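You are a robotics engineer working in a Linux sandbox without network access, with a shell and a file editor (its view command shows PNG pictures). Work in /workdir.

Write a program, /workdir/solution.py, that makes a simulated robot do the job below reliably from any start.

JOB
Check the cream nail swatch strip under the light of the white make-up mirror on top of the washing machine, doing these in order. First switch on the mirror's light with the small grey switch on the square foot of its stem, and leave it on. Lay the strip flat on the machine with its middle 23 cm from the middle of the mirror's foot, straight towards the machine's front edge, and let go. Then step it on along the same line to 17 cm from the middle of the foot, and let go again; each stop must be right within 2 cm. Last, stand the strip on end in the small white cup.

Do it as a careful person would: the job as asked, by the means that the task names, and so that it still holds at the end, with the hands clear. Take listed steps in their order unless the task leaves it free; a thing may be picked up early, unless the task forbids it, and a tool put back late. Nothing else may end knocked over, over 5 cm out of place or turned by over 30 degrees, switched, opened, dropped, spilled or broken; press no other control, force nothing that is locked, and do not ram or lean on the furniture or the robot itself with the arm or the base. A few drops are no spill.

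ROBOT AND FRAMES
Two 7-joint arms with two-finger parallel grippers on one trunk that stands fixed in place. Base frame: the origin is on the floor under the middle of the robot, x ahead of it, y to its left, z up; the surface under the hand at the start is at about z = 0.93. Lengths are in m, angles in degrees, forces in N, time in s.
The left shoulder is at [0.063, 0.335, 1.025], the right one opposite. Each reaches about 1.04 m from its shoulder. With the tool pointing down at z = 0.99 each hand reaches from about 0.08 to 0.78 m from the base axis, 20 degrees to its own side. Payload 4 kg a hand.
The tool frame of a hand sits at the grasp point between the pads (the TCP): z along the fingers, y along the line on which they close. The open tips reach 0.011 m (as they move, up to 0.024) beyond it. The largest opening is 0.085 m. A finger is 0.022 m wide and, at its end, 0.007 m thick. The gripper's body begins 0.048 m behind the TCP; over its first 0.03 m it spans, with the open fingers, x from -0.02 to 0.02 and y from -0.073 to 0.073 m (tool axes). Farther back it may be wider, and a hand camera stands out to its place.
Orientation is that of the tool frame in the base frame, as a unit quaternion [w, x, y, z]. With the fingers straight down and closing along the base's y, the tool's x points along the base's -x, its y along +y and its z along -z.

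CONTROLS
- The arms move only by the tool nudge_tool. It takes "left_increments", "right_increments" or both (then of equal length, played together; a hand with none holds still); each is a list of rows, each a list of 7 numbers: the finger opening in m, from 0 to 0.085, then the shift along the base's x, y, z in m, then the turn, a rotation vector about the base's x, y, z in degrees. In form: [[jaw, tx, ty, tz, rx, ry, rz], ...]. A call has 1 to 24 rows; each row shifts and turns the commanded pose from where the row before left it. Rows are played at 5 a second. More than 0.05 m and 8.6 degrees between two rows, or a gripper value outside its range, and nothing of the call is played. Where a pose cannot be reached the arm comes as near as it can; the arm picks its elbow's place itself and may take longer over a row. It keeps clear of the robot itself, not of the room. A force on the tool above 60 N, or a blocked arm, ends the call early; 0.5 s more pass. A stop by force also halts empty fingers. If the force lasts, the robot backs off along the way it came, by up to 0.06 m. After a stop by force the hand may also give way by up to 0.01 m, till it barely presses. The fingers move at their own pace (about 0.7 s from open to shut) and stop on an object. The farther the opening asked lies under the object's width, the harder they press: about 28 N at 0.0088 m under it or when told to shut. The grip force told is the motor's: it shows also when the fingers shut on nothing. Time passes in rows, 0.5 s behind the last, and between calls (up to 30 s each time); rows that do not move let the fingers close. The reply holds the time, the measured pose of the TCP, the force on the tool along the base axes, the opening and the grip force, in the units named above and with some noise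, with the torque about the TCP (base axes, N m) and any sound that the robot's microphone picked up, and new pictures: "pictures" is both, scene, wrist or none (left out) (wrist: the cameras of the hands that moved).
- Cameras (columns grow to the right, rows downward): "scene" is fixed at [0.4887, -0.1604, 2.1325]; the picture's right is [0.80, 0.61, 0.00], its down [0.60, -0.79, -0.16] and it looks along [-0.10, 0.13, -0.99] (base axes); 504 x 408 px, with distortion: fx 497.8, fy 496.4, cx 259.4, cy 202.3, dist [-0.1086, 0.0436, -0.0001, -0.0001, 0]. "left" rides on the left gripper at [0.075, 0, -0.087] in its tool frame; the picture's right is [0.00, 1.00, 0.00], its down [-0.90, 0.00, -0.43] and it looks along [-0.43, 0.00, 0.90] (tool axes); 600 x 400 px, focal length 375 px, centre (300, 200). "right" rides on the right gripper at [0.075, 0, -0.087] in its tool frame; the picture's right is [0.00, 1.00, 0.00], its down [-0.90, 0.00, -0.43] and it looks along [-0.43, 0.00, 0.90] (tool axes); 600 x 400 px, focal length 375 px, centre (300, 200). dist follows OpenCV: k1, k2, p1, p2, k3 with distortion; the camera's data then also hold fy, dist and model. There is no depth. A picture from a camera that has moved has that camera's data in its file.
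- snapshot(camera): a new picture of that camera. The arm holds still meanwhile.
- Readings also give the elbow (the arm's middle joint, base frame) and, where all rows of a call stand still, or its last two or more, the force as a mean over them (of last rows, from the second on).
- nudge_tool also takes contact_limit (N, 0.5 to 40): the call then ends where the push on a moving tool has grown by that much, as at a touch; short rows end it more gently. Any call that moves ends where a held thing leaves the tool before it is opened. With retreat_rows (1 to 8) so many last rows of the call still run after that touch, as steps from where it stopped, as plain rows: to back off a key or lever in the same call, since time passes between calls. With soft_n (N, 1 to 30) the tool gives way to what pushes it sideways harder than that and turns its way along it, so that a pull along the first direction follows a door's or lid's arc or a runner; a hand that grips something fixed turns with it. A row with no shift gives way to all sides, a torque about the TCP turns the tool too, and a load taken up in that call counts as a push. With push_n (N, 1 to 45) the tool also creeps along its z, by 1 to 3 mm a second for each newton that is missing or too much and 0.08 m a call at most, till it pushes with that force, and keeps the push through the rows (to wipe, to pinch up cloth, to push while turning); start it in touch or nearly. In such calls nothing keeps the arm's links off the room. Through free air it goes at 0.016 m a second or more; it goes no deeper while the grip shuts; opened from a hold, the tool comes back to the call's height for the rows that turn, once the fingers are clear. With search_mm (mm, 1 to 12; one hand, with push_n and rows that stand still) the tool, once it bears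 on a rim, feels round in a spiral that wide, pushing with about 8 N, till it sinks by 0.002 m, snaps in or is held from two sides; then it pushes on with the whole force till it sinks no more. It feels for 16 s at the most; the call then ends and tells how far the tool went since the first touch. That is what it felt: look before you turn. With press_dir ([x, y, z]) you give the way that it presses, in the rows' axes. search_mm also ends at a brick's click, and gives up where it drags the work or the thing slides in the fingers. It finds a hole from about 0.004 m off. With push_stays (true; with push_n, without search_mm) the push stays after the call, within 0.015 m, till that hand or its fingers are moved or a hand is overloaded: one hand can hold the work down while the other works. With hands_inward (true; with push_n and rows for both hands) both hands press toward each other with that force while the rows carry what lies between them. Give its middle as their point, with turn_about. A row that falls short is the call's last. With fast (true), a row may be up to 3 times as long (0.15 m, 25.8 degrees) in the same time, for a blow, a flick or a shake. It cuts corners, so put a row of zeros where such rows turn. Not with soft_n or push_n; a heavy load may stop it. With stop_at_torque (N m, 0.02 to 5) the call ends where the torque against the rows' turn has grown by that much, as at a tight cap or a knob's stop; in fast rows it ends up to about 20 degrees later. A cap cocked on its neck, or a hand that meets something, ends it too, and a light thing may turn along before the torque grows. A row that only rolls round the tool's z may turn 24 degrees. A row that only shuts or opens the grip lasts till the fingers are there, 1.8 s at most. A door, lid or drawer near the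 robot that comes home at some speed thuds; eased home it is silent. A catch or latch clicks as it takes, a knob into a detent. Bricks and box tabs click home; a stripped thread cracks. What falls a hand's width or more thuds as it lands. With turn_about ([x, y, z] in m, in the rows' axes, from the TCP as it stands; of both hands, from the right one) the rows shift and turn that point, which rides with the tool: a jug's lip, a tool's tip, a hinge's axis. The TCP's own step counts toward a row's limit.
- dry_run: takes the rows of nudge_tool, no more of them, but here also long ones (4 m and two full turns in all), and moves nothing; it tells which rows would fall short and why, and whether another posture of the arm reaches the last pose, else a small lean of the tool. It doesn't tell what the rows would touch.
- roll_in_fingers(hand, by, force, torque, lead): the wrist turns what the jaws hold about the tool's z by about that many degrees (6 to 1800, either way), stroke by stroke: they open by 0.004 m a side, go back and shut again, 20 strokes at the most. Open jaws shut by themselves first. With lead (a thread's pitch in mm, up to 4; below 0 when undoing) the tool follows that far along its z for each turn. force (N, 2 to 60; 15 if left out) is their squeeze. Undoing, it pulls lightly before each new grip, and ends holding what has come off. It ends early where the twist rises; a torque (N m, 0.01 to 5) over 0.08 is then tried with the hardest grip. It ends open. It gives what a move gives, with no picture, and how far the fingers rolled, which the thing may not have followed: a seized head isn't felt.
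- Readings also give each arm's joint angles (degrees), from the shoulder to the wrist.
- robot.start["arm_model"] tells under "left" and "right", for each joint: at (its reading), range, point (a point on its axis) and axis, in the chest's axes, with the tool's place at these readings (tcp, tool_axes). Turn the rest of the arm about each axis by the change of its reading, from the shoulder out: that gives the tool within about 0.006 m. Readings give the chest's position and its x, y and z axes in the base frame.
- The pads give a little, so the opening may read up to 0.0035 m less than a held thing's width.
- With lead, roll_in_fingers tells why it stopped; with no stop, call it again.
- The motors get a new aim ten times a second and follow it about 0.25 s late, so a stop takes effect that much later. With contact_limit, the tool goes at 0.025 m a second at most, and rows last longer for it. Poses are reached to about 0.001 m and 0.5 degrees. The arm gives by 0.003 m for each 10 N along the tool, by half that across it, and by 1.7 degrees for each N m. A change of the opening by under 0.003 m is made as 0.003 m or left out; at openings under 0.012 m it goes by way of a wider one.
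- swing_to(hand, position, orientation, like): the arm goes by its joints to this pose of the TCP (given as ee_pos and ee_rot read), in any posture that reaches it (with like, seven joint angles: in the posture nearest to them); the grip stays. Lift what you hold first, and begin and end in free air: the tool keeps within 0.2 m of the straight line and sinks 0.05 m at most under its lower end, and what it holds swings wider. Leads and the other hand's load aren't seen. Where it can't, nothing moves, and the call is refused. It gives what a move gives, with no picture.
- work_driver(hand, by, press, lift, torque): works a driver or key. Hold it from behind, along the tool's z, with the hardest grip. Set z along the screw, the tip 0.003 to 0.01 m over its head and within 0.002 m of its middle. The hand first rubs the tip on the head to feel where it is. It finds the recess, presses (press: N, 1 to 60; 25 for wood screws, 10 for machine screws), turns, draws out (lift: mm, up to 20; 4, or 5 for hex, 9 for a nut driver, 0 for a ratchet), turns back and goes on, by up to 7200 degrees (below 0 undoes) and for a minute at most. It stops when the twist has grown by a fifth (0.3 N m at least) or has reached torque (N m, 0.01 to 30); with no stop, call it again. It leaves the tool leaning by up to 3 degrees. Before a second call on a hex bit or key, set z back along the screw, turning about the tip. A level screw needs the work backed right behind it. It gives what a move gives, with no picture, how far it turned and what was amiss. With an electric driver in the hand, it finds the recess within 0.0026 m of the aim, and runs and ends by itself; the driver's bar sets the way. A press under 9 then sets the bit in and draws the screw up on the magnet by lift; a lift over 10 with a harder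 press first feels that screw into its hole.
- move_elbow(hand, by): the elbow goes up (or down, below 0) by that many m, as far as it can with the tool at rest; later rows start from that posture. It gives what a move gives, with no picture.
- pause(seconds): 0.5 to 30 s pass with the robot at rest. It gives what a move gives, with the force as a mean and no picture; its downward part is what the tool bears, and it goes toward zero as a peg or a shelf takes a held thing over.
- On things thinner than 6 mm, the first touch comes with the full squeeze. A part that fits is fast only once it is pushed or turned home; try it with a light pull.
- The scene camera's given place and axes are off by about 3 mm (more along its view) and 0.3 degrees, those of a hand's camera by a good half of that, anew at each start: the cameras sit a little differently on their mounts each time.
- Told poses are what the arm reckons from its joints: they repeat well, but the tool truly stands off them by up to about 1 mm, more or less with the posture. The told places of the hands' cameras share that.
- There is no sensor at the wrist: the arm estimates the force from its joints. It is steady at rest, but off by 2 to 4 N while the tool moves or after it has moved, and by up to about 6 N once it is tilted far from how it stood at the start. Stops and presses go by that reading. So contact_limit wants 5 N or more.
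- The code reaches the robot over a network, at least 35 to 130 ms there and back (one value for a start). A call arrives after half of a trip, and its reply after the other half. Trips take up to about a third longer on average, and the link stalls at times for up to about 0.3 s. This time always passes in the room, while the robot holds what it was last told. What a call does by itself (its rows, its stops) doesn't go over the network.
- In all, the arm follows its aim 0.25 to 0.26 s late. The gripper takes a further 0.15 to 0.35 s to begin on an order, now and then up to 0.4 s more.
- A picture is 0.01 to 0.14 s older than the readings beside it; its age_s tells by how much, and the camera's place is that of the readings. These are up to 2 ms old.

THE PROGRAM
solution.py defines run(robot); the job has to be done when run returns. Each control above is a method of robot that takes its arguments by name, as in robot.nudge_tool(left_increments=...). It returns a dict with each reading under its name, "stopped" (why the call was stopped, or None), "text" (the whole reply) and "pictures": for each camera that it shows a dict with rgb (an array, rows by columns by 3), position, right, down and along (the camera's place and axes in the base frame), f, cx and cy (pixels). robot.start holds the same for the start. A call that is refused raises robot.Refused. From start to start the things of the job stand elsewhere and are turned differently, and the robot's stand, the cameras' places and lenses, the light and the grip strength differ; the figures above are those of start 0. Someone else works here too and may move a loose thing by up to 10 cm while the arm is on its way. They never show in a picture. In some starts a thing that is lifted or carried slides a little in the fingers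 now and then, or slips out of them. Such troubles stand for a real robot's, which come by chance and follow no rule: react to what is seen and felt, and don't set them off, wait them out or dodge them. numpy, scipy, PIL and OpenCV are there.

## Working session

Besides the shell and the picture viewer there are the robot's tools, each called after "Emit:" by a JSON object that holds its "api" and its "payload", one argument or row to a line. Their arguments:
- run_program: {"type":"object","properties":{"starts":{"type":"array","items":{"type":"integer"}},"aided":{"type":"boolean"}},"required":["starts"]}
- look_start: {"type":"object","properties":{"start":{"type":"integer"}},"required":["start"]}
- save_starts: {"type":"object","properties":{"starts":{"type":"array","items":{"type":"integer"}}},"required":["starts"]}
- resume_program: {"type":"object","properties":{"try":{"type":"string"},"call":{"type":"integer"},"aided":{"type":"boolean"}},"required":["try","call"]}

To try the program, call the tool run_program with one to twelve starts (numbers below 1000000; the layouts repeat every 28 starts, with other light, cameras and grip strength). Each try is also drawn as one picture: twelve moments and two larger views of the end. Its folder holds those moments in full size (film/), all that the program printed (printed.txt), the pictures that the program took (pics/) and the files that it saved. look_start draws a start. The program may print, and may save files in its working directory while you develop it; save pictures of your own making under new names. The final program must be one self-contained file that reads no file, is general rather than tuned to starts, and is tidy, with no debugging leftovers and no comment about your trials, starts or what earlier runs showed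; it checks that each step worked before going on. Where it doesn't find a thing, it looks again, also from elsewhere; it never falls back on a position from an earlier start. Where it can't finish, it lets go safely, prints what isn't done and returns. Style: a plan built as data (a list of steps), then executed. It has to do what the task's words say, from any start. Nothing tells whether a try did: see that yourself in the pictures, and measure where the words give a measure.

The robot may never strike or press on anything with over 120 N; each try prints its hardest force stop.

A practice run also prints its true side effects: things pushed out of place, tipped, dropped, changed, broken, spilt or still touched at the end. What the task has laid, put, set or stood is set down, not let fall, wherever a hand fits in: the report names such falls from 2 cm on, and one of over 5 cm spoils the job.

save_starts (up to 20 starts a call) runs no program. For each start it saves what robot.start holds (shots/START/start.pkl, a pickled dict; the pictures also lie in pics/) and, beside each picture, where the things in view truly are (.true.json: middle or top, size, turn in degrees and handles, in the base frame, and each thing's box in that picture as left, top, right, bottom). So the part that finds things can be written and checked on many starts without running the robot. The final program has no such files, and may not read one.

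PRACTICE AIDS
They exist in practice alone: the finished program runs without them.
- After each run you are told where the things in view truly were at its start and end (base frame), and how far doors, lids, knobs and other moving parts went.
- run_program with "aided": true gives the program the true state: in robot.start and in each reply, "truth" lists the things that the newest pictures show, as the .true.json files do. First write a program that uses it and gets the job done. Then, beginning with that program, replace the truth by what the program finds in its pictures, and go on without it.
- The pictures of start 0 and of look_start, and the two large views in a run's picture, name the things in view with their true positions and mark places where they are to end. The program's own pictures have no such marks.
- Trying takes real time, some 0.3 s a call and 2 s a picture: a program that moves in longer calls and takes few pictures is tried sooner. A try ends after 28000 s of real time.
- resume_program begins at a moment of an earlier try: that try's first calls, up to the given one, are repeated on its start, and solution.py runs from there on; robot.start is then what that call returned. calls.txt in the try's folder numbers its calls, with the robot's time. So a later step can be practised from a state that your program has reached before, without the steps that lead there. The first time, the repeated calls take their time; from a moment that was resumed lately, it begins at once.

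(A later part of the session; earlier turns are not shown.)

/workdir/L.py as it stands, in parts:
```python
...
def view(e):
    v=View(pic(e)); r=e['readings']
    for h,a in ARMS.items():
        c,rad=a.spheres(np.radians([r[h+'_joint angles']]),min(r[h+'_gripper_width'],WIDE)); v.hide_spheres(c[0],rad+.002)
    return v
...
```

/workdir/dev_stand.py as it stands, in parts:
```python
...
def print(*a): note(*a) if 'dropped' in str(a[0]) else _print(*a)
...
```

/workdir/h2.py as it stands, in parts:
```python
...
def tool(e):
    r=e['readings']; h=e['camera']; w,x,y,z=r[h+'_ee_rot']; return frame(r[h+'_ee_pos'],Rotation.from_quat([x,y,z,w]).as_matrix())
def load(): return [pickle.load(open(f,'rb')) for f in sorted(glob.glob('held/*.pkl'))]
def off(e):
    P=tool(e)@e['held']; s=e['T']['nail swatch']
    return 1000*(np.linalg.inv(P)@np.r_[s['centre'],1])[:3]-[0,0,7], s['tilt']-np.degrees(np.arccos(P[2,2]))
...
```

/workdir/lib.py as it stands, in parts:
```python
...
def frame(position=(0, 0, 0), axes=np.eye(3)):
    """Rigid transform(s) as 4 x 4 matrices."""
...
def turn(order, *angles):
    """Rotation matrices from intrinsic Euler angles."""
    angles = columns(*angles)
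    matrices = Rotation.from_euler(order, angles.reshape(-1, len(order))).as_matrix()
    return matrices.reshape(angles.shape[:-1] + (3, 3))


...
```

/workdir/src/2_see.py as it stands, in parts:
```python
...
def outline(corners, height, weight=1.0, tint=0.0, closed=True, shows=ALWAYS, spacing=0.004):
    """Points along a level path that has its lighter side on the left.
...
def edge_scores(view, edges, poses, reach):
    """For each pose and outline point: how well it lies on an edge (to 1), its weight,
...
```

```bash
cd /workdir; cat src/5_job.py
```

```text
# --------------------------------------------------------------- the robot

# Joint angles at which either arm is out of the other's way and of the scene camera's.
PARKED = np.radians([15, -17, 28, 101, 3, 80, 23])
PARKED_ROOM = {"left": block(-0.1, 0.42, 0.34, 0.6, 1.1, 1.6, 0.02, 0.08),
               "right": block(-0.1, 0.42, -0.6, -0.34, 1.1, 1.6, 0.02, 0.08)}
# Stances from which a hand's camera can search the machine's top.
LOOKOUTS = [(hand, np.r_[0.36, side * y, 1.22, np.radians([side * azimuth, lean, 0])])
            for hand, side in (("right", -1), ("left", 1))
            for y, azimuth, lean in ((0.2, 0, 20), (0.24, 0, 45), (0.2, -15, 60))]


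class Body:
    """The robot's controls, and what is known of its state."""

    def __init__(self, robot):
        self.robot = robot
        self.readings = dict(robot.start)
        self.arms = {hand: Arm(robot.start, hand) for hand in HANDS}
        self.stances = {hand: stance_near(self.pose(hand), np.zeros(6)) for hand in HANDS}
        self.openings = dict.fromkeys(HANDS, WIDE)
        self.heard = None

    def call(self, control, **arguments):
        try:
            reply = getattr(self.robot, control)(**arguments)
        except self.robot.Refused as refusal:
            raise Setback(f"{control} was refused: {refusal}") from refusal
        self.readings.update(reply)
        self.heard = reply.get("heard")
        return reply

    def posture(self, hand):
        return np.radians(self.readings[f"{hand}_joint angles"])

    def pose(self, hand):
        w, x, y, z = self.readings[f"{hand}_ee_rot"]
        return frame(self.readings[f"{hand}_ee_pos"], Rotation.from_quat([x, y, z, w]).as_matrix())

    def width(self, hand):
        return self.readings[f"{hand}_gripper_width"]

    def holds(self, hand):
        return self.openings[hand] == SHUT and self.width(hand) > 0.007

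    def grip(self, hand, opening):
        if opening != self.openings[hand]:
            self.openings[hand] = opening
            self.call("nudge_tool", **{f"{hand}_increments": [[opening] + [0.0] * 6] * 2})

    def move(self, hand, goal, bend=(0, 0, 0), step=0.035, touch=None, press=None):
        """Move towards a stance; returns why it stopped, if it did.

        With touch it ends at that force; with press it pushes down that hard meanwhile.
        """
        stances = path(self.stances[hand], goal, np.array(bend), step, 0.12)
        poses = tool_pose(stances)
        steps = difference(poses[:-1], poses[1:])
        rows = columns(self.openings[hand], *steps.T[:3], *np.degrees(steps.T[3:]))
        guard = {"contact_limit": touch} if touch else {}
        if press:
            guard = {"push_n": press, "press_dir": [0, 0, -1]}
        for part in np.array_split(rows, (len(rows) + 23) // 24):
            stopped = self.call("nudge_tool", **{f"{hand}_increments": part.tolist()}, **guard)["stopped"]
            if stopped:
                nearest = stances[np.argmin(distances(self.pose(hand), poses))]
                self.stances[hand] = stance_near(self.pose(hand), nearest)
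                return stopped
        self.stances[hand] = stance_near(self.pose(hand), goal) if press else goal
        return None

    def go(self, hand, goal, **manner):
        """Move to a stance through what should be free air, and make up for a small miss."""
        for tolerance in (0.0035, 0.005, 0.007):
            stopped = self.move(hand, goal, **manner)
            if stopped:
                raise Setback(stopped)
            if distances(self.pose(hand), tool_pose(goal[None]))[0] < tolerance:
                return
            self.stances[hand], manner = stance_near(self.pose(hand), goal), {"touch": 10}
        raise Setback("the arm fell short")

    def swing(self, hand, posture):
        pose = self.arms[hand].forward(posture[None])[0][0]
        x, y, z, w = Rotation.from_matrix(pose[:3, :3]).as_quat().tolist()
        stopped = self.call("swing_to", hand=hand, position=pose[:3, 3].tolist(),
                            orientation=[w, x, y, z], like=np.degrees(posture).tolist())["stopped"]
        self.stances[hand] = stance_near(self.pose(hand) if stopped else pose, np.zeros(6))
        if stopped:
            raise Setback(stopped)

    def view(self, camera):
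        """A new picture in which the robot's own arms are masked."""
        view = View(self.call("snapshot", camera=camera)["pictures"][camera])
        for hand, arm in self.arms.items():
            centres, radii = arm.spheres(self.posture(hand)[None], min(self.width(hand), WIDE))
            view.hide_spheres(centres[0], radii + 0.002)
        return view


# ----------------------------------------------------------------- the job

class Worker(Body):
    """Keeps track of the things on the machine and works on them."""

    def __init__(self, robot):
        super().__init__(robot)
        self.places = {}
        self.shapes = {}            # in which the things were last seen
        self.lost = set(SHAPES)     # things whose places can't be trusted
        self.measured = set()       # things whose places were taken from close by
        self.marks = {}             # places as the less exact scene camera sees them
        self.finders = {}           # the cameras whose finds still await a close look
        self.doubted = []           # (camera, thing, place) that a close look didn't bear out
        self.vain_looks = []        # tool poses from which a close look found nothing
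        self.parked = set()
        self.held = None            # the strip's frame in the tool's
        self.taken_at = None        # the stance at which the strip was picked up
        self.stood_at = None        # where the strip left the fingers, if it was upright then
        self.setbacks = 0           # within the present step
        self.troubled = False       # whether there has been a setback at all

    # Looking

    def find(self, view, name, around=None, shunned=()):
        """The best sighting of a thing, anywhere or around a place; None if it isn't there."""
        bounds, guesses = np.array([0.15, 0.6, -0.28, 0.28]), []
        if name != "machine":
            bounds = np.repeat(self.places["machine"][:2], 2) + (0.0, 0.6, -0.38, 0.315)
        if around is not None:
            bounds, guesses = narrowed(bounds, around, 0.13), [around, around + (0, 0, np.pi)]
        found = sightings(view, SHAPES[name], bounds, guesses)
        if name == "strip" and self.troubled:
            for shape in (STRIP_FACE_DOWN, STRIP_ON_SIDE):
                found += sightings(view, shape, bounds, guesses)
            if self.stood_at is not None:
                found += sightings(view, STRIP_ON_END, narrowed(bounds, self.stood_at, 0.08), guesses)
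        shunned = [*shunned, *(self.places[other] for other in {"pot", "cup"} - {name} - self.lost)]
        found = [s for s in found if all(apart(s.place, other) > 0.03 for other in shunned)]
        return max(found, key=merit, default=None)

    def view(self, camera, of=None):
        """A new picture with the arms masked, and for a close one what else is in the way."""
        view = super().view(camera)
        for hand in HANDS:
            if self.held is not None and self.holds(hand):
                view.hide_hull(carried(self.pose(hand) @ self.held, *HULLS["strip"]))
        if of not in (None, "mirror"):
            self.mask(view, "mirror")
        return view

    def mask(self, view, name):
        """Hide a thing that stands in the way of seeing others."""
        if name not in self.lost:
            for points in HULLS.get(name, ()):
                view.hide_hull(carried(standing(self.places[name]), points))

    def has_left(self, view, name, place, leeway):
        """Whether a view shows that a thing is no longer at a place."""
        there = settle(view, self.shapes[name], place)
        found = self.find(view, name, place) if there.seen > 0.6 else None
        if found is not None:
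            return apart((found if found.fit > there.fit + 0.05 else there).place, place) > leeway
        return there.seen > 0.35 and there.fit < 0.3 * min(there.seen / 0.6, 1)

    def cup_is_elsewhere(self, view):
        """Whether a close view shows the cup off its place, which is then brought up to date."""
        found = None if "cup" in self.lost else self.find(view, "cup", self.places["cup"])
        if found is None or apart(found.place, self.places["cup"]) < 0.015:
            return False
        self.lose("cup")
        self.accept("cup", found)
        return True

    def accept(self, name, sighting):
        self.places[name], self.shapes[name] = sighting.place, sighting.shape
        self.lost.discard(name)

    def lose(self, name):
        self.lost.add(name)
        self.measured.discard(name)
        self.marks.pop(name, None)

    def doubt(self, name):
        """Lose a thing, and don't believe it again of the camera that put it at that place."""
        self.doubted.append((self.finders.pop(name, None), name, self.places[name]))
        self.lose(name)

    def look(self, camera):
        """Notice in a new picture what has moved, and search it for what is lost."""
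        view, scene = self.view(camera), camera == "scene"
        for name in SHAPES:
            if scene and name != "machine" and name not in self.lost:
                leeway = 0.006 if name in self.marks else 0.02
                if self.has_left(view, name, self.marks.get(name, self.places[name]), leeway):
                    self.lose(name)
            if name in self.lost and (name != "strip" or self.held is None):
                doubted = [doubt[2] for doubt in self.doubted if doubt[:2] == (camera, name)]
                found = self.find(view, name, shunned=doubted)
                if found is not None:
                    self.accept(name, found)
                    self.finders[name] = camera
                    if scene:
                        self.marks[name] = found.place
            if "machine" in self.lost:
                break
            self.mask(view, name)
        # The scene camera is off by about as much everywhere as it is at the mirror.
        if "mirror" in self.marks.keys() & self.measured:
            error = (self.marks["mirror"] - self.places["mirror"]) * (1, 1, 0)
            for name in self.marks.keys() - self.measured:
                self.places[name] = self.marks[name] - error

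    def cameras(self):
        """The cameras to look through in turn, each with a new point of view."""
        yield "scene"
        if len(self.parked) < len(HANDS):
            self.park(*HANDS)
            yield "scene"
        for hand, stance in LOOKOUTS:
            self.travel(hand, Leg(stance[None], WIDE, bends=True))
            yield hand

    def locate(self, *names):
        """Bring the places up to date, looking from elsewhere until these things are found."""
        for camera in self.cameras():
            self.look(camera)
            missing = self.lost & {"machine", *names}
            if not missing:
                return
        self.doubted.clear()
        raise Setback("not found: " + ", ".join(sorted(missing)))

    def inspect(self, hand, name):
        """Measure a thing's place with the camera of a hand that is over it."""
        view = self.view(hand, of=name)
        found = self.find(view, name, self.places[name])
        if found is None:
            self.vain_looks.append(self.pose(hand))
            self.doubt(name)
            raise Setback(f"the {name} isn't where it was expected")
        self.finders.pop(name, None)
        if name in self.marks and apart(found.place, self.marks[name]) > 0.02:
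            del self.marks[name]
        self.accept(name, found)
        self.measured.add(name)
        return view

    def sees_strip_in_cup(self):
        return any(stands_in_cup(self.view(camera), self.places["cup"]) for camera in self.cameras())

    # Getting about

    def solids(self, hand):
        """What the arm has to keep clear of, with the other arm parked."""
        robot = [POLE] + [PARKED_ROOM[other] for other in HANDS if other != hand]
        return solids_at(self.places) + [("robot", solid) for solid in robot]

    def costs(self, hand, legs, costs):
        return try_route(self.arms[hand], self.solids(hand), self.posture(hand),
                         self.stances[hand], legs, costs)

    def travel(self, hand, leg, **manner):
        """Go a leg by the best way round what stands in between."""
        self.park(*(other for other in HANDS if other != hand))
        cost, _, bend = try_leg(self.arms[hand], self.solids(hand), self.posture(hand)[None],
                                self.stances[hand][None], leg)
        if not np.isfinite(cost[0]):
            raise Setback("there is no free way")
        self.parked.discard(hand)
        self.go(hand, leg.goal[0], bend=bend[0], **manner)

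    def park(self, *hands):
        for hand in hands:
            if hand in self.parked:
                continue
            if self.places:
                home = stance_near(self.arms[hand].forward(PARKED[None])[0][0], np.zeros(6))
                with contextlib.suppress(Setback):
                    self.travel(hand, Leg(home[None], self.width(hand), bends=True))
            self.swing(hand, PARKED)
            self.parked.add(hand)

    def choose(self, route, options, hands=HANDS, **supposed):
        """The hand and the option (as one row) that go a route best; None if none can."""
        values, costs = options
        # After a setback other options get their turn, above all those with a new point of view.
        costs = costs + np.random.default_rng(self.setbacks).random(len(costs)) * 0.2 * self.setbacks
        least, choice = np.inf, None
        for part in np.array_split(np.argsort(costs), 1 + len(costs) // 160):
            legs = route({**self.places, **supposed}, values[part])
            repeats = sum(distances(pose, tool_pose(legs[0].goal)) < 0.06 for pose in self.vain_looks)
            for hand in hands if costs[part[0]] < least else ():
                totals = self.costs(hand, legs, costs[part] + repeats)
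                if totals.min() < least:
                    least, choice = totals.min(), (hand, values[part[totals.argmin()], None])
        return choice

    def survey(self, name, route, options, hands=HANDS):
        """Bring a hand over a thing and measure its place; returns the hand and its route."""
        for _ in range(4):
            choice = self.choose(route, options, hands)
            if choice is None:
                if name in self.finders:
                    self.doubt(name)
                raise Setback(f"there is no way to the {name}")
            hand, option = choice
            self.travel(hand, route(self.places, option)[0])
            if self.held is None:
                self.grip(hand, WIDE)
            self.inspect(hand, name)
            if (self.shapes[name] is STRIP_ON_END) != (route is on_end_route):
                raise Setback("the strip hasn't come to rest the way it seemed")
            legs = route(self.places, option)
            settled = np.abs((legs[0].goal[0] - self.stances[hand]) * POSE_SCALE).max() < 0.025
            if settled and np.isfinite(self.costs(hand, legs[1:], np.zeros(1))[0]):
                return hand, legs
        raise Setback(f"the {name} can't be got in reach")

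    def approach(self, name, route, options, hands=HANDS):
        """Survey a thing, go close over it and see that neither it nor the cup has been moved."""
        for _ in range(3):
            hand, legs = self.survey(name, route, options, hands)
            if self.held is None:
                self.grip(hand, legs[1].opening)
            self.go(hand, legs[1].goal[0], touch=10)
            view = self.view(hand, of=name)
            if not (self.has_left(view, name, self.places[name], 0.006) or self.cup_is_elsewhere(view)):
                return hand, legs
            self.go(hand, legs[0].goal[0])
            self.locate(name)
        raise Setback(f"the {name} doesn't stay in one place")

    # Handling the strip

    def lower(self, hand, leg, touch):
        """Go down a leg until something is felt; returns how far that was above its end."""
        self.move(hand, leg.goal[0], step=0.003, touch=touch)
        return self.stances[hand][2] - leg.goal[0, 2]

    def pick(self, hand, take, lift):
        if self.lower(hand, take, 8) > 0.003:
            raise Setback("a finger met something beside the strip")
        self.grip(hand, SHUT)
        self.lose("strip")
        flat, on_side = np.abs(self.width(hand) - STRIP[1:]) < 0.005
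        if not (flat or on_side):
            raise Setback("the fingers didn't close on the strip")
        self.held = lift.held[0] if flat else lift.held[0] @ ON_SIDE
        self.taken_at = take.goal[0]
        self.go(hand, lift.goal[0], step=0.01)

    def part_with_strip(self, hand):
        pose, self.held = self.pose(hand) @ self.held, None
        self.stood_at = pose[:3, 3] if abs(pose[2, 0]) > 0.7 else None

    def set_down(self, hand, put, *retreat):
        """Lower the strip until it rests, let go and draw back."""
        above = self.stances[hand]
        early = self.lower(hand, put._replace(goal=moved(put.goal, -0.002)), 7) > 0.016
        if not self.holds(hand):
            raise Setback("the strip slipped out of the fingers")
        if early:
            self.go(hand, above, step=0.01)
            raise Setback("the strip met something on its way down")
        self.part_with_strip(hand)
        self.grip(hand, put.opening)
        for leg in retreat:
            self.go(hand, leg.goal[0], step=0.015)

    def free_strip(self):
        """Slide the strip under the finger tips until there is room to pinch it."""
        for _ in range(3):
            if self.choose(roomy_pick_route, PICK_OPTIONS) or not self.choose(drag_route, DRAG_OPTIONS):
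                return
            hand, (_, _, touch, end, *retreat) = self.approach("strip", drag_route, DRAG_OPTIONS)
            shift = end.goal[0] - touch.goal[0]
            self.lower(hand, touch._replace(goal=moved(touch.goal, -0.002)), 7)
            self.move(hand, self.stances[hand] + shift, step=0.003, press=10)
            self.lose("strip")
            for leg in retreat:
                self.go(hand, leg.goal[0], step=0.015)
            self.grip(hand, WIDE)
            self.inspect(hand, "strip")

    def shift_strip(self, place):
        """Take the strip, lay it down at a place and measure where it lies."""
        self.places["stop"] = place
        hand, (_, _, take, lift, carry, *put_down) = self.approach("strip", lay_route, LAY_OPTIONS)
        self.pick(hand, take, lift)
        self.travel(hand, carry)
        self.set_down(hand, *put_down)
        self.grip(hand, WIDE)
        self.places["strip"] = place
        self.inspect(hand, "strip")

    def withdraw(self):
        """Put back what is held, let go and park the arms."""
        self.troubled = True
        for hand in HANDS:
            if self.holds(hand) and self.held is not None:
                way_back = Leg(moved(self.taken_at, LIFT)[None], STRIP[1], self.held[None], bends=True)
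                with contextlib.suppress(Setback):
                    self.travel(hand, way_back)
                on_top = moved(self.stances[hand], TOP - self.stances[hand][2])
                self.move(hand, on_top, step=0.004, touch=7)
            if self.openings[hand] == SHUT and self.held is not None:
                self.part_with_strip(hand)
            if self.holds(hand):
                self.grip(hand, min(WIDE, self.width(hand) + 0.016))
            if self.stances[hand][2] < TOP + 0.1:
                self.move(hand, moved(self.stances[hand], LIFT), step=0.01)
                self.move(hand, hover(self.stances[hand]))
        self.park(*HANDS)
        for hand in HANDS:
            self.grip(hand, WIDE)

    # The steps

    def switch_on(self):
        self.locate("mirror")
        for force in (18, 28, 40):
            hand, (watch, above, touch) = self.approach("mirror", press_route, PRESS_OPTIONS)
            self.lower(hand, touch._replace(goal=moved(touch.goal, -0.006 - 0.0013 * force)), force)
            clicked = "click" in str(self.heard)
            self.go(hand, above.goal[0], step=0.01)
            self.go(hand, watch.goal[0])
            self.grip(hand, WIDE)
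            glow = ring_glow(self.inspect(hand, "mirror"), self.places["mirror"])
            dark = glow < -0.15
            if glow > -0.03 or (clicked and not dark):
                return
        raise Setback("the light doesn't come on")

    def stop(self, distance):
        """The place that far from the middle of the foot, towards the front edge."""
        self.locate("mirror")
        if "mirror" not in self.measured:
            self.survey("mirror", press_route, PRESS_OPTIONS)
        foot = carried(standing(self.places["mirror"]), FOOT_MIDDLE[None])[0, :2]
        yaw = self.places["machine"][2]
        return np.r_[foot - distance * heading(yaw), yaw]

    def lay(self, distance):
        stop = self.stop(distance)
        if "strip" in self.lost:
            self.locate("strip")
        self.free_strip()
        self.shift_strip(stop)
        if self.shapes["strip"] is STRIP_ON_SIDE:
            raise Setback("the strip lies on its side")
        miss = apart(self.places["strip"], self.stop(distance))
        if miss > 0.01:
            raise Setback(f"the strip lies {100 * miss:.1f} cm off its stop")

    def make_room(self):
        """Lay the strip in a roomier place if it can't be taken to the cup from where it is."""
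        if self.choose(cup_route, CUP_OPTIONS):
            return
        self.free_strip()
        for place in roomy_places(self.places):
            if (self.choose(cup_route, CUP_OPTIONS, strip=place)
                    and self.choose(lay_route, LAY_OPTIONS, stop=place)):
                self.shift_strip(place)
                return

    def stand_in_cup(self):
        self.locate("cup")
        if "strip" in self.lost:
            if self.troubled and self.sees_strip_in_cup():
                return
            self.locate("strip")
        route = on_end_route if self.shapes["strip"] is STRIP_ON_END else cup_route
        if route is cup_route:
            self.make_room()
        hand, (_, _, take, lift, *_) = self.approach("strip", route, CUP_OPTIONS)
        self.pick(hand, take, lift)
        self.look("scene")
        _, (_, _, over, *put_down) = self.approach(
            "cup", lambda places, options: insert_route(places, options, self.held),
            INSERT_OPTIONS, [hand])
        by_its_sides = self.width(hand) > STRIP[1:].mean()
        if by_its_sides and not hangs_true(self.view(hand), self.pose(hand), self.held):
            raise Setback("the strip has swung in the fingers")
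        self.go(hand, over.goal[0], step=0.01)
        self.set_down(hand, *put_down)
        self.park(hand)
        if not self.sees_strip_in_cup():
            raise Setback("the strip isn't seen in the cup")


Step = namedtuple("Step", "words action arguments")

PLAN = [
    Step("switch on the mirror's light", Worker.switch_on, ()),
    Step("lay the strip 23 cm from the mirror's foot", Worker.lay, (0.23,)),
    Step("step the strip on to 17 cm from the mirror's foot", Worker.lay, (0.17,)),
    Step("stand the strip on end in the cup", Worker.stand_in_cup, ()),
]
ATTEMPTS = 12


def carry_out(worker, step):
    """Try a step until it has worked, starting afresh after each setback."""
    for attempt in range(ATTEMPTS):
        worker.setbacks = attempt
        try:
            step.action(worker, *step.arguments)
            return True
        except Setback as setback:
            print(f"Setback while trying to {step.words}: {setback}")
            with contextlib.suppress(Setback):
                worker.withdraw()
    return False


def run(robot):
    worker = Worker(robot)
    with contextlib.suppress(Setback):
        worker.park(*HANDS)
    for index, step in enumerate(PLAN):
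        if not carry_out(worker, step):
            print("Not done: " + "; ".join(left.words for left in PLAN[index:]))
            return
        print(f"Done: {step.words}")
```

```bash
cd /workdir; cat dev.py dev_pivot.py h1.py h2.py h3.py; ls held | wc -l; ls held | grep 038
```

```text
# ---- development only
import pickle, time, traceback, builtins
_run = run
np.set_printoptions(precision=4, suppress=True, linewidth=200)
LOG = []
W = {}
OUT = []
def note(*a): OUT.append(' '.join(str(x) for x in a))
def print(*a): note(*a); builtins.print(str(a[0]).replace('Setback while trying to ', 'SB ')[:150]) if not str(a[0]).startswith('Done') else None
def _truth(reply):
    T = {t['name']: t for t in reply.get('truth', [])}
    out = {}
    if 'mirror light switch' in T: out['mirror'] = np.array(T['mirror light switch']['pivot'][:2]) - [.037, -.033]
    for k, n in (('strip', 'nail swatch'), ('cup', 'rinsing cup'), ('pot', 'gel polish pot')):
        if n in T: out[k] = np.array(T[n]['centre'])
    return T, out
_call = Body.call
def call(self, control, **a):
    W['w'] = self; W['n'] = W.get('n', 0) + 1
    r = _call(self, control, **a)
    if control == 'snapshot':
        T, out = _truth(r); W['T'] = out
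        p = dict(r['pictures'][a['camera']]); p['rgb'] = cv2.imencode('.png', p['rgb'])[1]
        LOG.append(dict(n=W['n'], camera=a['camera'], picture=p, T=T, truth=out, readings={k: v for k, v in self.readings.items() if k not in ('pictures', 'truth', 'arm_model')},
                        places=dict(self.places), held=self.held, stack=[f.name for f in traceback.extract_stack()[-9:-1]]))
        s = T.get('nail swatch')
        note(f"  {W['n']} snap {a['camera']}", {k: v.round(3).tolist() for k, v in out.items()}, s and (s['yaw'], s['tilt']))
    else:
        h = a.get('hand') or ('left' if 'left_increments' in a else 'right')
        note(f"  {W['n']} t{r['t']} {control[:5]} {h[0]} {r[h + '_ee_pos']} q{np.round(r[h + '_joint angles']).astype(int).tolist()} w{r[h + '_gripper_width']} F{r[h + '_wrist_force']}", r.get('heard') or '', (r['stopped'] or '')[:110])
    return r
Body.call = call
def _wrap(name, show):
    f = getattr(Worker, name)
    def g(self, *a, **k):
        t = time.process_time(); r = f(self, *a, **k); note(f'  -> {name} {time.process_time() - t:.1f}s', show(self, r, *a)); return r
    setattr(Worker, name, g)
def _err(w, n): return f"{n} {w.places[n][:2].round(3)} {np.degrees(w.places[n][2]):.1f}" + (f" e{((w.places[n][:2] - W['T'][n][:2]) * 1000).round(1)}" if n in W['T'] else '')
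_wrap('choose', lambda w, r, *a: r)
_wrap('has_left', lambda w, r, v, n, *a: (n, bool(r)))
_wrap('lower', lambda w, r, *a: round(r, 4))
_wrap('sees_strip_in_cup', lambda w, r, *a: r)
_wrap('inspect', lambda w, r, h, n, *a: _err(w, n) + (f' glow {ring_glow(r, w.places[n]):.2f}' if n == 'mirror' else ''))
_wrap('look', lambda w, r, *a: (' | '.join(_err(w, n) for n in w.places if n != 'stop'), w.lost))
def run(robot):
    try: _run(robot)
    except Exception: note(traceback.format_exc()); traceback.print_exc()
    pickle.dump(LOG, open('log.pkl', 'wb')); open('dev.txt', 'w').write('\n'.join(OUT) + '\n')


# ---- development only: over-the-cup pictures with the strip really held at other angles than believed
def _swung(held, p): return frame((0,0,.012),turn("Y",-p))@frame((0,0,-.012))@held
def pivots(self):
    self.locate("cup", "strip", "mirror")
    self.make_room()
    hand, (_, _, take, lift, *_) = self.approach("strip", cup_route, CUP_OPTIONS)
    self.pick(hand, take, lift); real = self.held.copy()
    _, (w, short, over, *put_down) = self.approach("cup", lambda p, o: insert_route(p, o, self.held), INSERT_OPTIONS, [hand])
    s = self.stances[hand]
    for deg in (7, 11, 18, 26):
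        self.held = _swung(real, -np.radians(deg))
        g = moved(upright_in(self.places['cup'], self.held[None], s[3:4], s[5:6]), CUP_HEIGHT + 0.008); g[:, :2] -= .026 * heading(s[3])
        if not np.isfinite(self.costs(hand, [Leg(g, STRIP[1], real[None])], np.zeros(1))[0]): continue
        self.go(hand, g[0]); self.view(hand)
    self.held = real; self.go(hand, s); self.go(hand, over.goal[0])
    self.set_down(hand, *put_down); self.park(hand)
PLAN[:] = [Step('pivots', pivots, ())]
ATTEMPTS = 3
"""collect all hand pictures taken with the strip held"""
import pickle,glob,numpy as np
from lib import *
out=[]
for f in sorted(glob.glob('runs/*/log.pkl')):
    try: E=pickle.load(open(f,'rb'))
    except Exception as x: print(f,x); continue
    for e in E:
        if isinstance(e,dict) and e.get('held') is not None and e['camera']!='scene':
            e['id']=f"{f[5:8]}/{f.split('start')[1].split('/')[0]}:{e['n']}"
            pickle.dump(e,open('held/'+e['id'].replace('/','_').replace(':','_')+'.pkl','wb')); out.append((e['id'],'nail swatch' in e['T']))
print(len(out),sum(b for a,b in out))
import pickle,glob,numpy as np,cv2,L,sys
from lib import *
np.set_printoptions(precision=1,suppress=True,linewidth=200,floatmode='fixed',sign=' ')
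def tool(e):
    r=e['readings']; h=e['camera']; w,x,y,z=r[h+'_ee_rot']; return frame(r[h+'_ee_pos'],Rotation.from_quat([x,y,z,w]).as_matrix())
def load(): return [pickle.load(open(f,'rb')) for f in sorted(glob.glob('held/*.pkl'))]
def off(e):
    P=tool(e)@e['held']; s=e['T']['nail swatch']
    return 1000*(np.linalg.inv(P)@np.r_[s['centre'],1])[:3]-[0,0,7], s['tilt']-np.degrees(np.arccos(P[2,2]))
if __name__=='__main__':
  for e in load():
    d,t=off(e); s=e['T']['nail swatch']
    flag=np.abs(d).max()>2.5 or abs(t)>3
    if flag: print(e['id'],e['camera'],d,f'{t:.0f}',s['tilt'],e['readings'][e['camera']+'_gripper_width'],'inspect' in e['stack'])
from h2 import *
E={e['id']:e for e in load()}; tiles=[]
def boxpts(P):
    c=grid((-.05,.05),(-.015,.015),(0,.014)); pts=[]
    for i in range(8):
        for j in range(i):
            if (c[i]!=c[j]).sum()==1: pts.append(np.linspace(c[i],c[j],12))
    return carried(P,np.vstack(pts))
for i in sys.argv[1:]:
    e=E[i]; v=L.view(e); im=L.bgr(v).copy(); L.draw(v,boxpts(tool(e)@e['held']),im); tiles.append(L.label(im,i+' '+str(round(off(e)[1]))))
L.sheet(tiles,3)
305
038_2801_14.pkl
038_2801_16.pkl
038_2801_18.pkl
038_2801_20.pkl
038_2804_14.pkl
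038_2804_16.pkl
038_2804_18.pkl
038_2804_20.pkl
038_2804_22.pkl
038_2804_24.pkl
038_2806_31.pkl
038_2806_33.pkl
038_2806_35.pkl
038_2806_37.pkl
038_2806_39.pkl
038_2806_41.pkl
038_2809_14.pkl
038_2809_16.pkl
038_2809_18.pkl
038_2809_20.pkl
038_2809_22.pkl
038_2809_24.pkl
038_2812_14.pkl
038_2812_16.pkl
038_2812_18.pkl
038_2812_20.pkl
038_2812_22.pkl
038_2812_24.pkl
038_2815_37.pkl
038_2815_39.pkl
038_2815_41.pkl
038_2815_43.pkl
038_2815_45.pkl
038_2815_47.pkl
038_2819_47.pkl
038_2819_49.pkl
038_2819_51.pkl
038_2819_53.pkl
038_2819_55.pkl
038_2819_57.pkl
038_2822_45.pkl
038_2822_47.pkl
038_2822_49.pkl
038_2822_51.pkl
038_2822_53.pkl
038_2822_55.pkl
```

```bash
cd /workdir; export OMP_NUM_THREADS=1; cat L.py; cat > h11.py <<'E'
from h2 import *
def contrast(view,t,held,degs=np.arange(-5,6)):
    poses = t @ frame(axes=turn("Y", np.radians(degs))) @ held
    out=[]
    for tint in (0,6):
        end=outline([(0.049, -0.012), (0.049, 0.012)], 0.0125, tint=tint, closed=False)
        s=edge_scores(view,end,poses,0.0015)[0].mean(1)
        out.append(s)
    return np.array(out)
if __name__=='__main__':
  for e in load():
    if not e['id'].startswith('038') or 'inspect' in e['stack']: continue
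    v=L.view(e); c=contrast(v,tool(e),e['held']); d,t=off(e)
    print(e['id'],e['camera'],d,f'{t:.0f}', f"{np.abs(c).max():.2f}", (c[0]*10),(c[1]*10))
E
python h11.py
```

```text
import pickle,sys,glob,cv2,numpy as np
from lib import *
ST=pickle.load(open('shots/0/start.pkl','rb')); ARMS={h:Arm(ST,h) for h in HANDS}
def log(*runs):
    out=[]
    for run in runs:
        for d in sorted(glob.glob(f'runs/{int(run):03d}_*/log.pkl')):
            L=pickle.load(open(d,'rb')); s=d.split('start')[1].split('/')[0]
            for e in L:
                if 'mirror light switch' in e['T']: e['truth']['mirror']=np.array(e['T']['mirror light switch']['pivot'][:2])-[.037,-.033]
            for e in L: e['run']=int(run); e['start']=s; e['id']=f"{run}/{s}:{e['n']}"
            out+=L
    return out
def pic(e):
    p=dict(e['picture']); p['rgb']=cv2.imdecode(p['rgb'],1); return p
def view(e):
    v=View(pic(e)); r=e['readings']
    for h,a in ARMS.items():
        c,rad=a.spheres(np.radians([r[h+'_joint angles']]),min(r[h+'_gripper_width'],WIDE)); v.hide_spheres(c[0],rad+.002)
    return v
def draw(v,pts,im,col=(0,255,0),k=1):
    u,w,d=v.project(pts)
    for a,b in zip(u,w):
        if abs(a)<5000 and abs(b)<5000: cv2.circle(im,(int(round((a+.5)*k-.5)),int(round((b+.5)*k-.5))),0 if k==1 else 1,col,-1)
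def bgr(v,mask=False):
    im=np.ascontiguousarray(v.camera['rgb'][:,:,::-1])
    if mask: im[(v.clear>0)!=(cv2.erode(v.clear,None)>0)]=(255,0,255)
    return im
def sheet(tiles,cols,out='m1.png'):
    h=max(t.shape[0] for t in tiles); w=max(t.shape[1] for t in tiles)
    tiles=[np.pad(t,((0,h-t.shape[0]),(0,w-t.shape[1]),(0,0))) for t in tiles]; tiles+=[tiles[0]*0]*(-len(tiles)%cols)
    cv2.imwrite(out,np.vstack([np.hstack(tiles[i:i+cols]) for i in range(0,len(tiles),cols)]))
def label(im,t): cv2.putText(im,str(t),(3,14),0,.45,(0,0,255)); return im

def ortho(v,place,z,xr,yr,res=0.0002):
    xs=np.arange(*xr,res); ys=np.arange(*yr,res)[::-1]
    P=columns(xs[None,:],ys[:,None],z)
    return v.sample(P@standing(place)[:3,:3].T+standing(place)[:3,3],v.light,v.yellow)
def show(a,xr,yr,res=0.0002,pc=(1,99)):
    lo,hi=np.percentile(a,pc); im=cv2.cvtColor(np.uint8(np.clip((a-lo)/(hi-lo),0,1)*255),cv2.COLOR_GRAY2BGR)
    for x in np.arange(-.1,.1,.01):
        for y in np.arange(-.1,.1,.01):
            cv2.circle(im,(int(round((x-xr[0])/res)),int(round((yr[1]-y)/res))),2 if abs(x*y)<1e-9 else 1,(0,0,255),-1)
    return im
038/2801:16 left [ 0.5  0.1 -1.1] 0 0.95 [ 0.1 -1.5  0.8 -0.2 -2.3  9.1  9.3  8.3  3.4  5.2  4.5] [-0.1 -1.1 -1.2 -0.1 -4.1  9.0  9.5  9.0  5.2  5.7  2.4]
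038/2801:18 left [-0.8  0.7 -5.7] 7 0.93 [ 9.2  8.4 -4.6 -2.1  0.4  2.6  4.0  4.3  2.9  4.4  5.2] [ 9.3  8.9 -3.3  2.9 -0.5 -0.7  1.5  1.1  5.0  2.6  5.4]
038/2801:20 left [-2.0  0.3 -8.4] 11 0.54 [ 0.4  2.4  3.5  4.0  2.7  3.7  1.9  2.3  2.6  3.9  2.3] [-2.0  0.4  1.0  3.7  1.1  2.5  5.4  4.4  1.6  2.3  2.5]
038/2804:16 left [ 1.6  0.4 -0.4] -0 0.96 [-0.1  0.8 -0.6 -1.2  7.1  9.3  8.4  3.4  4.1  2.4  1.6] [ 0.6 -2.1  0.3 -0.7  8.1  9.6  9.3  3.1  0.7  2.9 -0.6]
038/2804:18 left [ 0.1 -0.4 -5.8] 7 0.94 [ 8.4  1.3  1.2  3.6  4.8  3.6  5.2  5.4  5.1  6.0  6.3] [ 9.4  6.1 -1.9  1.6  4.6  3.3  4.3  4.0  1.7  6.5  4.7]
038/2804:20 left [-1.5  0.2 -9.5] 11 0.63 [ 3.5  3.3  3.2  4.1  4.7  4.7  3.7  3.8  5.0  5.4  3.9] [ 3.2  4.2  2.9  4.6  4.2  2.9  1.7  2.3  5.2  6.2  6.3]
038/2804:22 left [ -4.4  -0.2 -12.7] 18 0.59 [ 3.5  4.2  3.8  1.9  0.9 -0.7 -1.2 -0.8 -0.5  1.0  3.6] [ 1.4  5.5  5.9  1.9  4.3  1.9  2.8 -1.0 -0.1  2.9  4.4]
038/2804:24 left [ -8.1   0.3 -18.3] 26 0.60 [ 2.5  2.2  1.0  2.1  2.2  2.1  0.8  0.0  0.1  0.0  0.1] [ 6.0  3.2  2.6  3.9  2.9  2.8  0.5  0.0  0.2  0.0  0.1]
038/2806:33 left [ 4.9  0.7  0.4] -0 0.94 [ 0.1  0.1  0.0 -0.6 -0.3 -1.0 -1.2  7.8  9.3  8.4 -4.6] [ 0.1  0.8 -0.5 -0.5 -0.0 -0.0 -1.5  7.7  9.4  9.0 -2.3]
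038/2806:35 left [ 3.8  0.3 -5.2] 7 0.92 [-0.6  4.2  9.0  9.0  3.2  0.6  3.1  4.6  4.8  5.4  2.7] [-0.0  5.4  9.2  9.2  6.2 -0.2  1.6  4.2  6.0  6.1  1.3]
038/2806:37 left [ 1.9  0.1 -8.2] 11 0.71 [ 6.1 -0.3 -0.5  2.6  4.4  4.3  4.2  5.0  5.3  5.1  6.0] [ 7.1 -2.0 -3.3 -0.8 -0.5  0.6  2.9  5.5  4.6  4.1  4.9]
038/2806:39 left [ -0.6  -0.0 -13.0] 17 0.53 [ 4.9  4.8  5.3  5.0  4.1  4.4  4.2  5.1  4.8  4.1  3.6] [ 1.2  3.7  5.2  3.6  2.2  0.6  1.3  2.5  2.9  1.8  1.3]
038/2806:41 left [ -4.5   0.1 -18.2] 26 0.72 [ 7.2  5.7  5.8  5.7  5.2  3.7  1.9  0.9  0.1  0.1  0.1] [ 4.0  1.5  4.4  5.3  3.4  1.8  0.9 -0.2 -0.1 -0.2 -0.3]
038/2809:16 right [-0.2 -1.1 -0.8] -0 0.92 [-0.1  1.6  3.7  9.1  9.0  8.2 -0.6  1.0  3.2  4.3  4.2] [ 0.5  0.4  5.3  9.1  9.2  8.6 -3.2 -2.0  2.4  5.8  2.6]
038/2809:18 right [-1.9 -1.0 -4.7] 7 0.63 [ 6.3  0.4  0.2  2.1  3.8  5.0  5.1  4.9  4.1  2.7  2.2] [ 5.9 -2.4 -2.5  2.1 -0.1  2.8  2.7  3.8  2.3  0.5 -0.5]
038/2809:20 right [-3.6 -0.6 -7.6] 11 0.88 [ 8.2  8.7  6.6  5.8  3.3  3.7  3.2  2.5  1.9 -0.0  0.0] [ 8.7  8.8  7.1  5.6  3.9  4.0  3.0  1.7  1.2  0.0  0.1]
038/2809:22 right [ -5.0  -0.3 -11.0] 18 0.21 [ 1.9  2.1  1.9  1.0  0.2  0.1  0.1  0.1  0.1  0.1  0.1] [ 1.9  1.8  1.8  0.2  0.1  0.1  0.2  0.2  0.3  0.3  0.1]
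038/2809:24 right [ -9.3  -1.0 -15.2] 26 0.10 [-0.1 -0.0 -0.1 -0.3 -0.7 -0.4 -0.2  0.9  0.7 -0.0 -1.0] [ 0.5  0.3 -0.1 -0.1 -0.4  0.5  0.8  0.7  0.9  1.0  1.0]
038/2812:16 left [ 4.9 -0.6  0.1] -0 0.95 [-0.6 -1.2 -1.2  0.7  6.0  9.4  9.0 -1.3  2.4 -0.0 -3.9] [-2.7  1.7 -0.9 -0.7  7.5  9.5  9.4 -1.3  1.3 -0.4 -7.8]
038/2812:18 left [ 2.7 -0.7 -6.4] 7 0.89 [ 7.9  1.4  2.9  2.7  3.3  5.3  5.9  5.2  5.4  6.0  3.6] [ 8.9  0.1  3.8  2.5  4.1  2.2  4.8  5.3  3.6  6.6 -0.1]
038/2812:20 left [ 1.5 -1.0 -8.5] 11 0.63 [ 4.9  5.5  5.3  5.3  4.6  3.6  3.9  5.8  6.2  5.1  6.3] [-0.3  2.8  2.5  3.4  4.3  2.7  5.7  5.9  3.9  3.9  5.4]
038/2812:22 left [ -1.5  -0.8 -13.9] 18 0.76 [ 5.6  6.0  6.9  7.3  6.7  5.1  3.5  4.0  2.9  1.3 -1.5] [ 2.8  3.1  5.1  7.6  6.1  3.8  5.9  4.8  3.3  2.6 -0.6]
038/2812:24 left [ -4.4  -1.1 -19.3] 26 0.58 [ 5.8  3.2  3.8  2.7  0.7 -0.7 -1.1 -0.1 -0.1 -0.1 -0.0] [ 3.5  1.6  1.4 -1.6 -1.6 -1.4  0.1  0.1  0.1 -0.0  0.1]
038/2815:39 left [ 3.0  0.8 -0.3] -0 0.95 [-0.1 -0.6 -0.6  0.1  0.6 -0.2 -0.9  9.2  9.3 -1.2 -8.4] [-1.2 -0.7 -1.6 -1.6 -1.3 -1.3  2.7  9.3  9.5  4.7 -5.5]
038/2815:41 left [ 0.2 -0.4 -4.9] 7 0.93 [ 1.4  8.8  9.0  4.2  3.2  3.9  5.4  5.2  5.3  6.1  3.0] [-0.1  9.0  9.3  7.7  1.8  3.7  4.8  4.6  5.7  5.1  0.8]
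038/2815:43 left [-0.5  0.2 -7.4] 11 0.71 [-0.5  0.6  2.8  3.7  3.3  3.0  3.7  5.3  5.5  5.8  6.4] [ 2.0 -1.3  3.0  4.4  2.1  1.5  3.7  5.3  4.3  6.1  7.1]
038/2815:45 left [ -3.5   0.0 -13.0] 18 0.60 [ 4.9  4.8  4.7  4.6  5.3  5.4  5.3  4.3  4.3  4.4  5.4] [ 3.8  3.9  4.2  5.1  6.0  5.9  5.8  5.2  4.3  4.5  5.7]
038/2815:47 left [ -6.3  -0.0 -18.1] 26 0.82 [ 8.2  3.9  2.0  3.1  2.4  2.5  1.2  0.7 -0.0  0.0  0.1] [ 6.7  2.7  3.4  4.5  4.9  3.2  2.2  0.9 -0.0  0.0  0.0]
038/2819:49 right [ 0.6 -0.2 -3.6] -1 0.96 [ 0.4 -0.3 -1.9  9.0  9.4  4.0  1.0  1.2  4.6  0.2 -9.4] [ 1.1 -0.9 -0.3  9.4  9.6  8.3  0.4  1.4  3.4 -3.3 -9.4]
038/2819:51 right [-0.4  0.3 -8.6] -8 0.58 [ 3.9  3.4  5.0  5.4  5.2  3.7  4.1  5.6  5.3  5.2  1.1] [ 0.9  2.2  4.8  4.1  4.7  2.6  2.6  2.3  1.5  5.8  1.9]
038/2819:53 right [ -2.5  -0.1 -11.3] -12 0.72 [ 5.7  6.5  6.3  5.0  4.9  5.5  4.2  5.4  6.4  5.7  5.7] [ 5.8  6.8  5.5  1.8  2.2  1.5  2.6  7.2  7.2  1.4  4.6]
038/2819:55 right [ -5.1   0.1 -15.9] -19 0.69 [ 5.6  5.4  5.5  6.2  5.7  6.0  6.0  5.6  5.5  4.4  3.2] [ 5.3  4.0  3.9  4.6  5.1  4.5  6.1  6.9  3.6  2.3  2.3]
038/2819:57 right [ -8.9   0.5 -20.9] -27 0.77 [ 7.7  5.2  5.0  3.1  2.1  0.3  0.6  0.0  0.0  0.1  0.2] [ 6.8  1.9  2.3  1.1 -1.9  0.4 -0.8 -0.0 -0.0  0.1  0.2]
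038/2822:47 left [ 2.9  1.9 -0.6] 0 0.91 [ 0.5 -0.1 -0.2 -0.5  4.6  9.1  9.0  5.3  3.6  4.0  4.8] [ 0.1  0.7  3.1  4.9  5.5  9.0  9.1  6.8  5.0  5.5  1.6]
038/2822:49 left [ 1.2  1.2 -4.9] 7 0.88 [ 8.6  8.0 -2.4 -2.9  0.1  2.4  4.0  2.5  3.5  3.7  4.4] [ 8.8  8.6 -0.1 -1.6 -2.7  1.6  0.7  1.8  2.6  1.2  5.6]
038/2822:51 left [-0.8  1.3 -7.8] 11 0.51 [-1.1  1.9  3.3  3.4  3.8  3.3  4.4  3.3  3.8  3.4  4.0] [-3.2  0.9  2.6  2.5  2.1 -0.2  1.5  5.1  4.8  2.2  1.1]
038/2822:53 left [ -3.5   1.3 -11.9] 18 0.83 [ 8.3  7.5  4.9  3.9  3.8  1.7  2.0  1.6  2.3  1.7  0.1] [ 6.6  5.2  4.1  2.9  1.6 -0.9 -0.2 -0.4 -0.1 -0.4  0.4]
038/2822:55 left [ -6.7   0.8 -16.8] 26 0.17 [ 1.4  1.7  1.4  0.7 -0.0 -0.0 -0.1 -0.1  0.0  0.1  0.1] [ 0.1 -0.4 -0.3  0.5  0.1  0.2  0.1  0.0 -0.1 -0.1  0.0]
```

```bash
cd /workdir; export OMP_NUM_THREADS=1; python h3.py 038/2812:16 038/2812:20 038/2812:22 038/2809:16 038/2809:20 038/2809:22 038/2822:47 038/2822:53 038/2815:47
```

```text
(no output)
```

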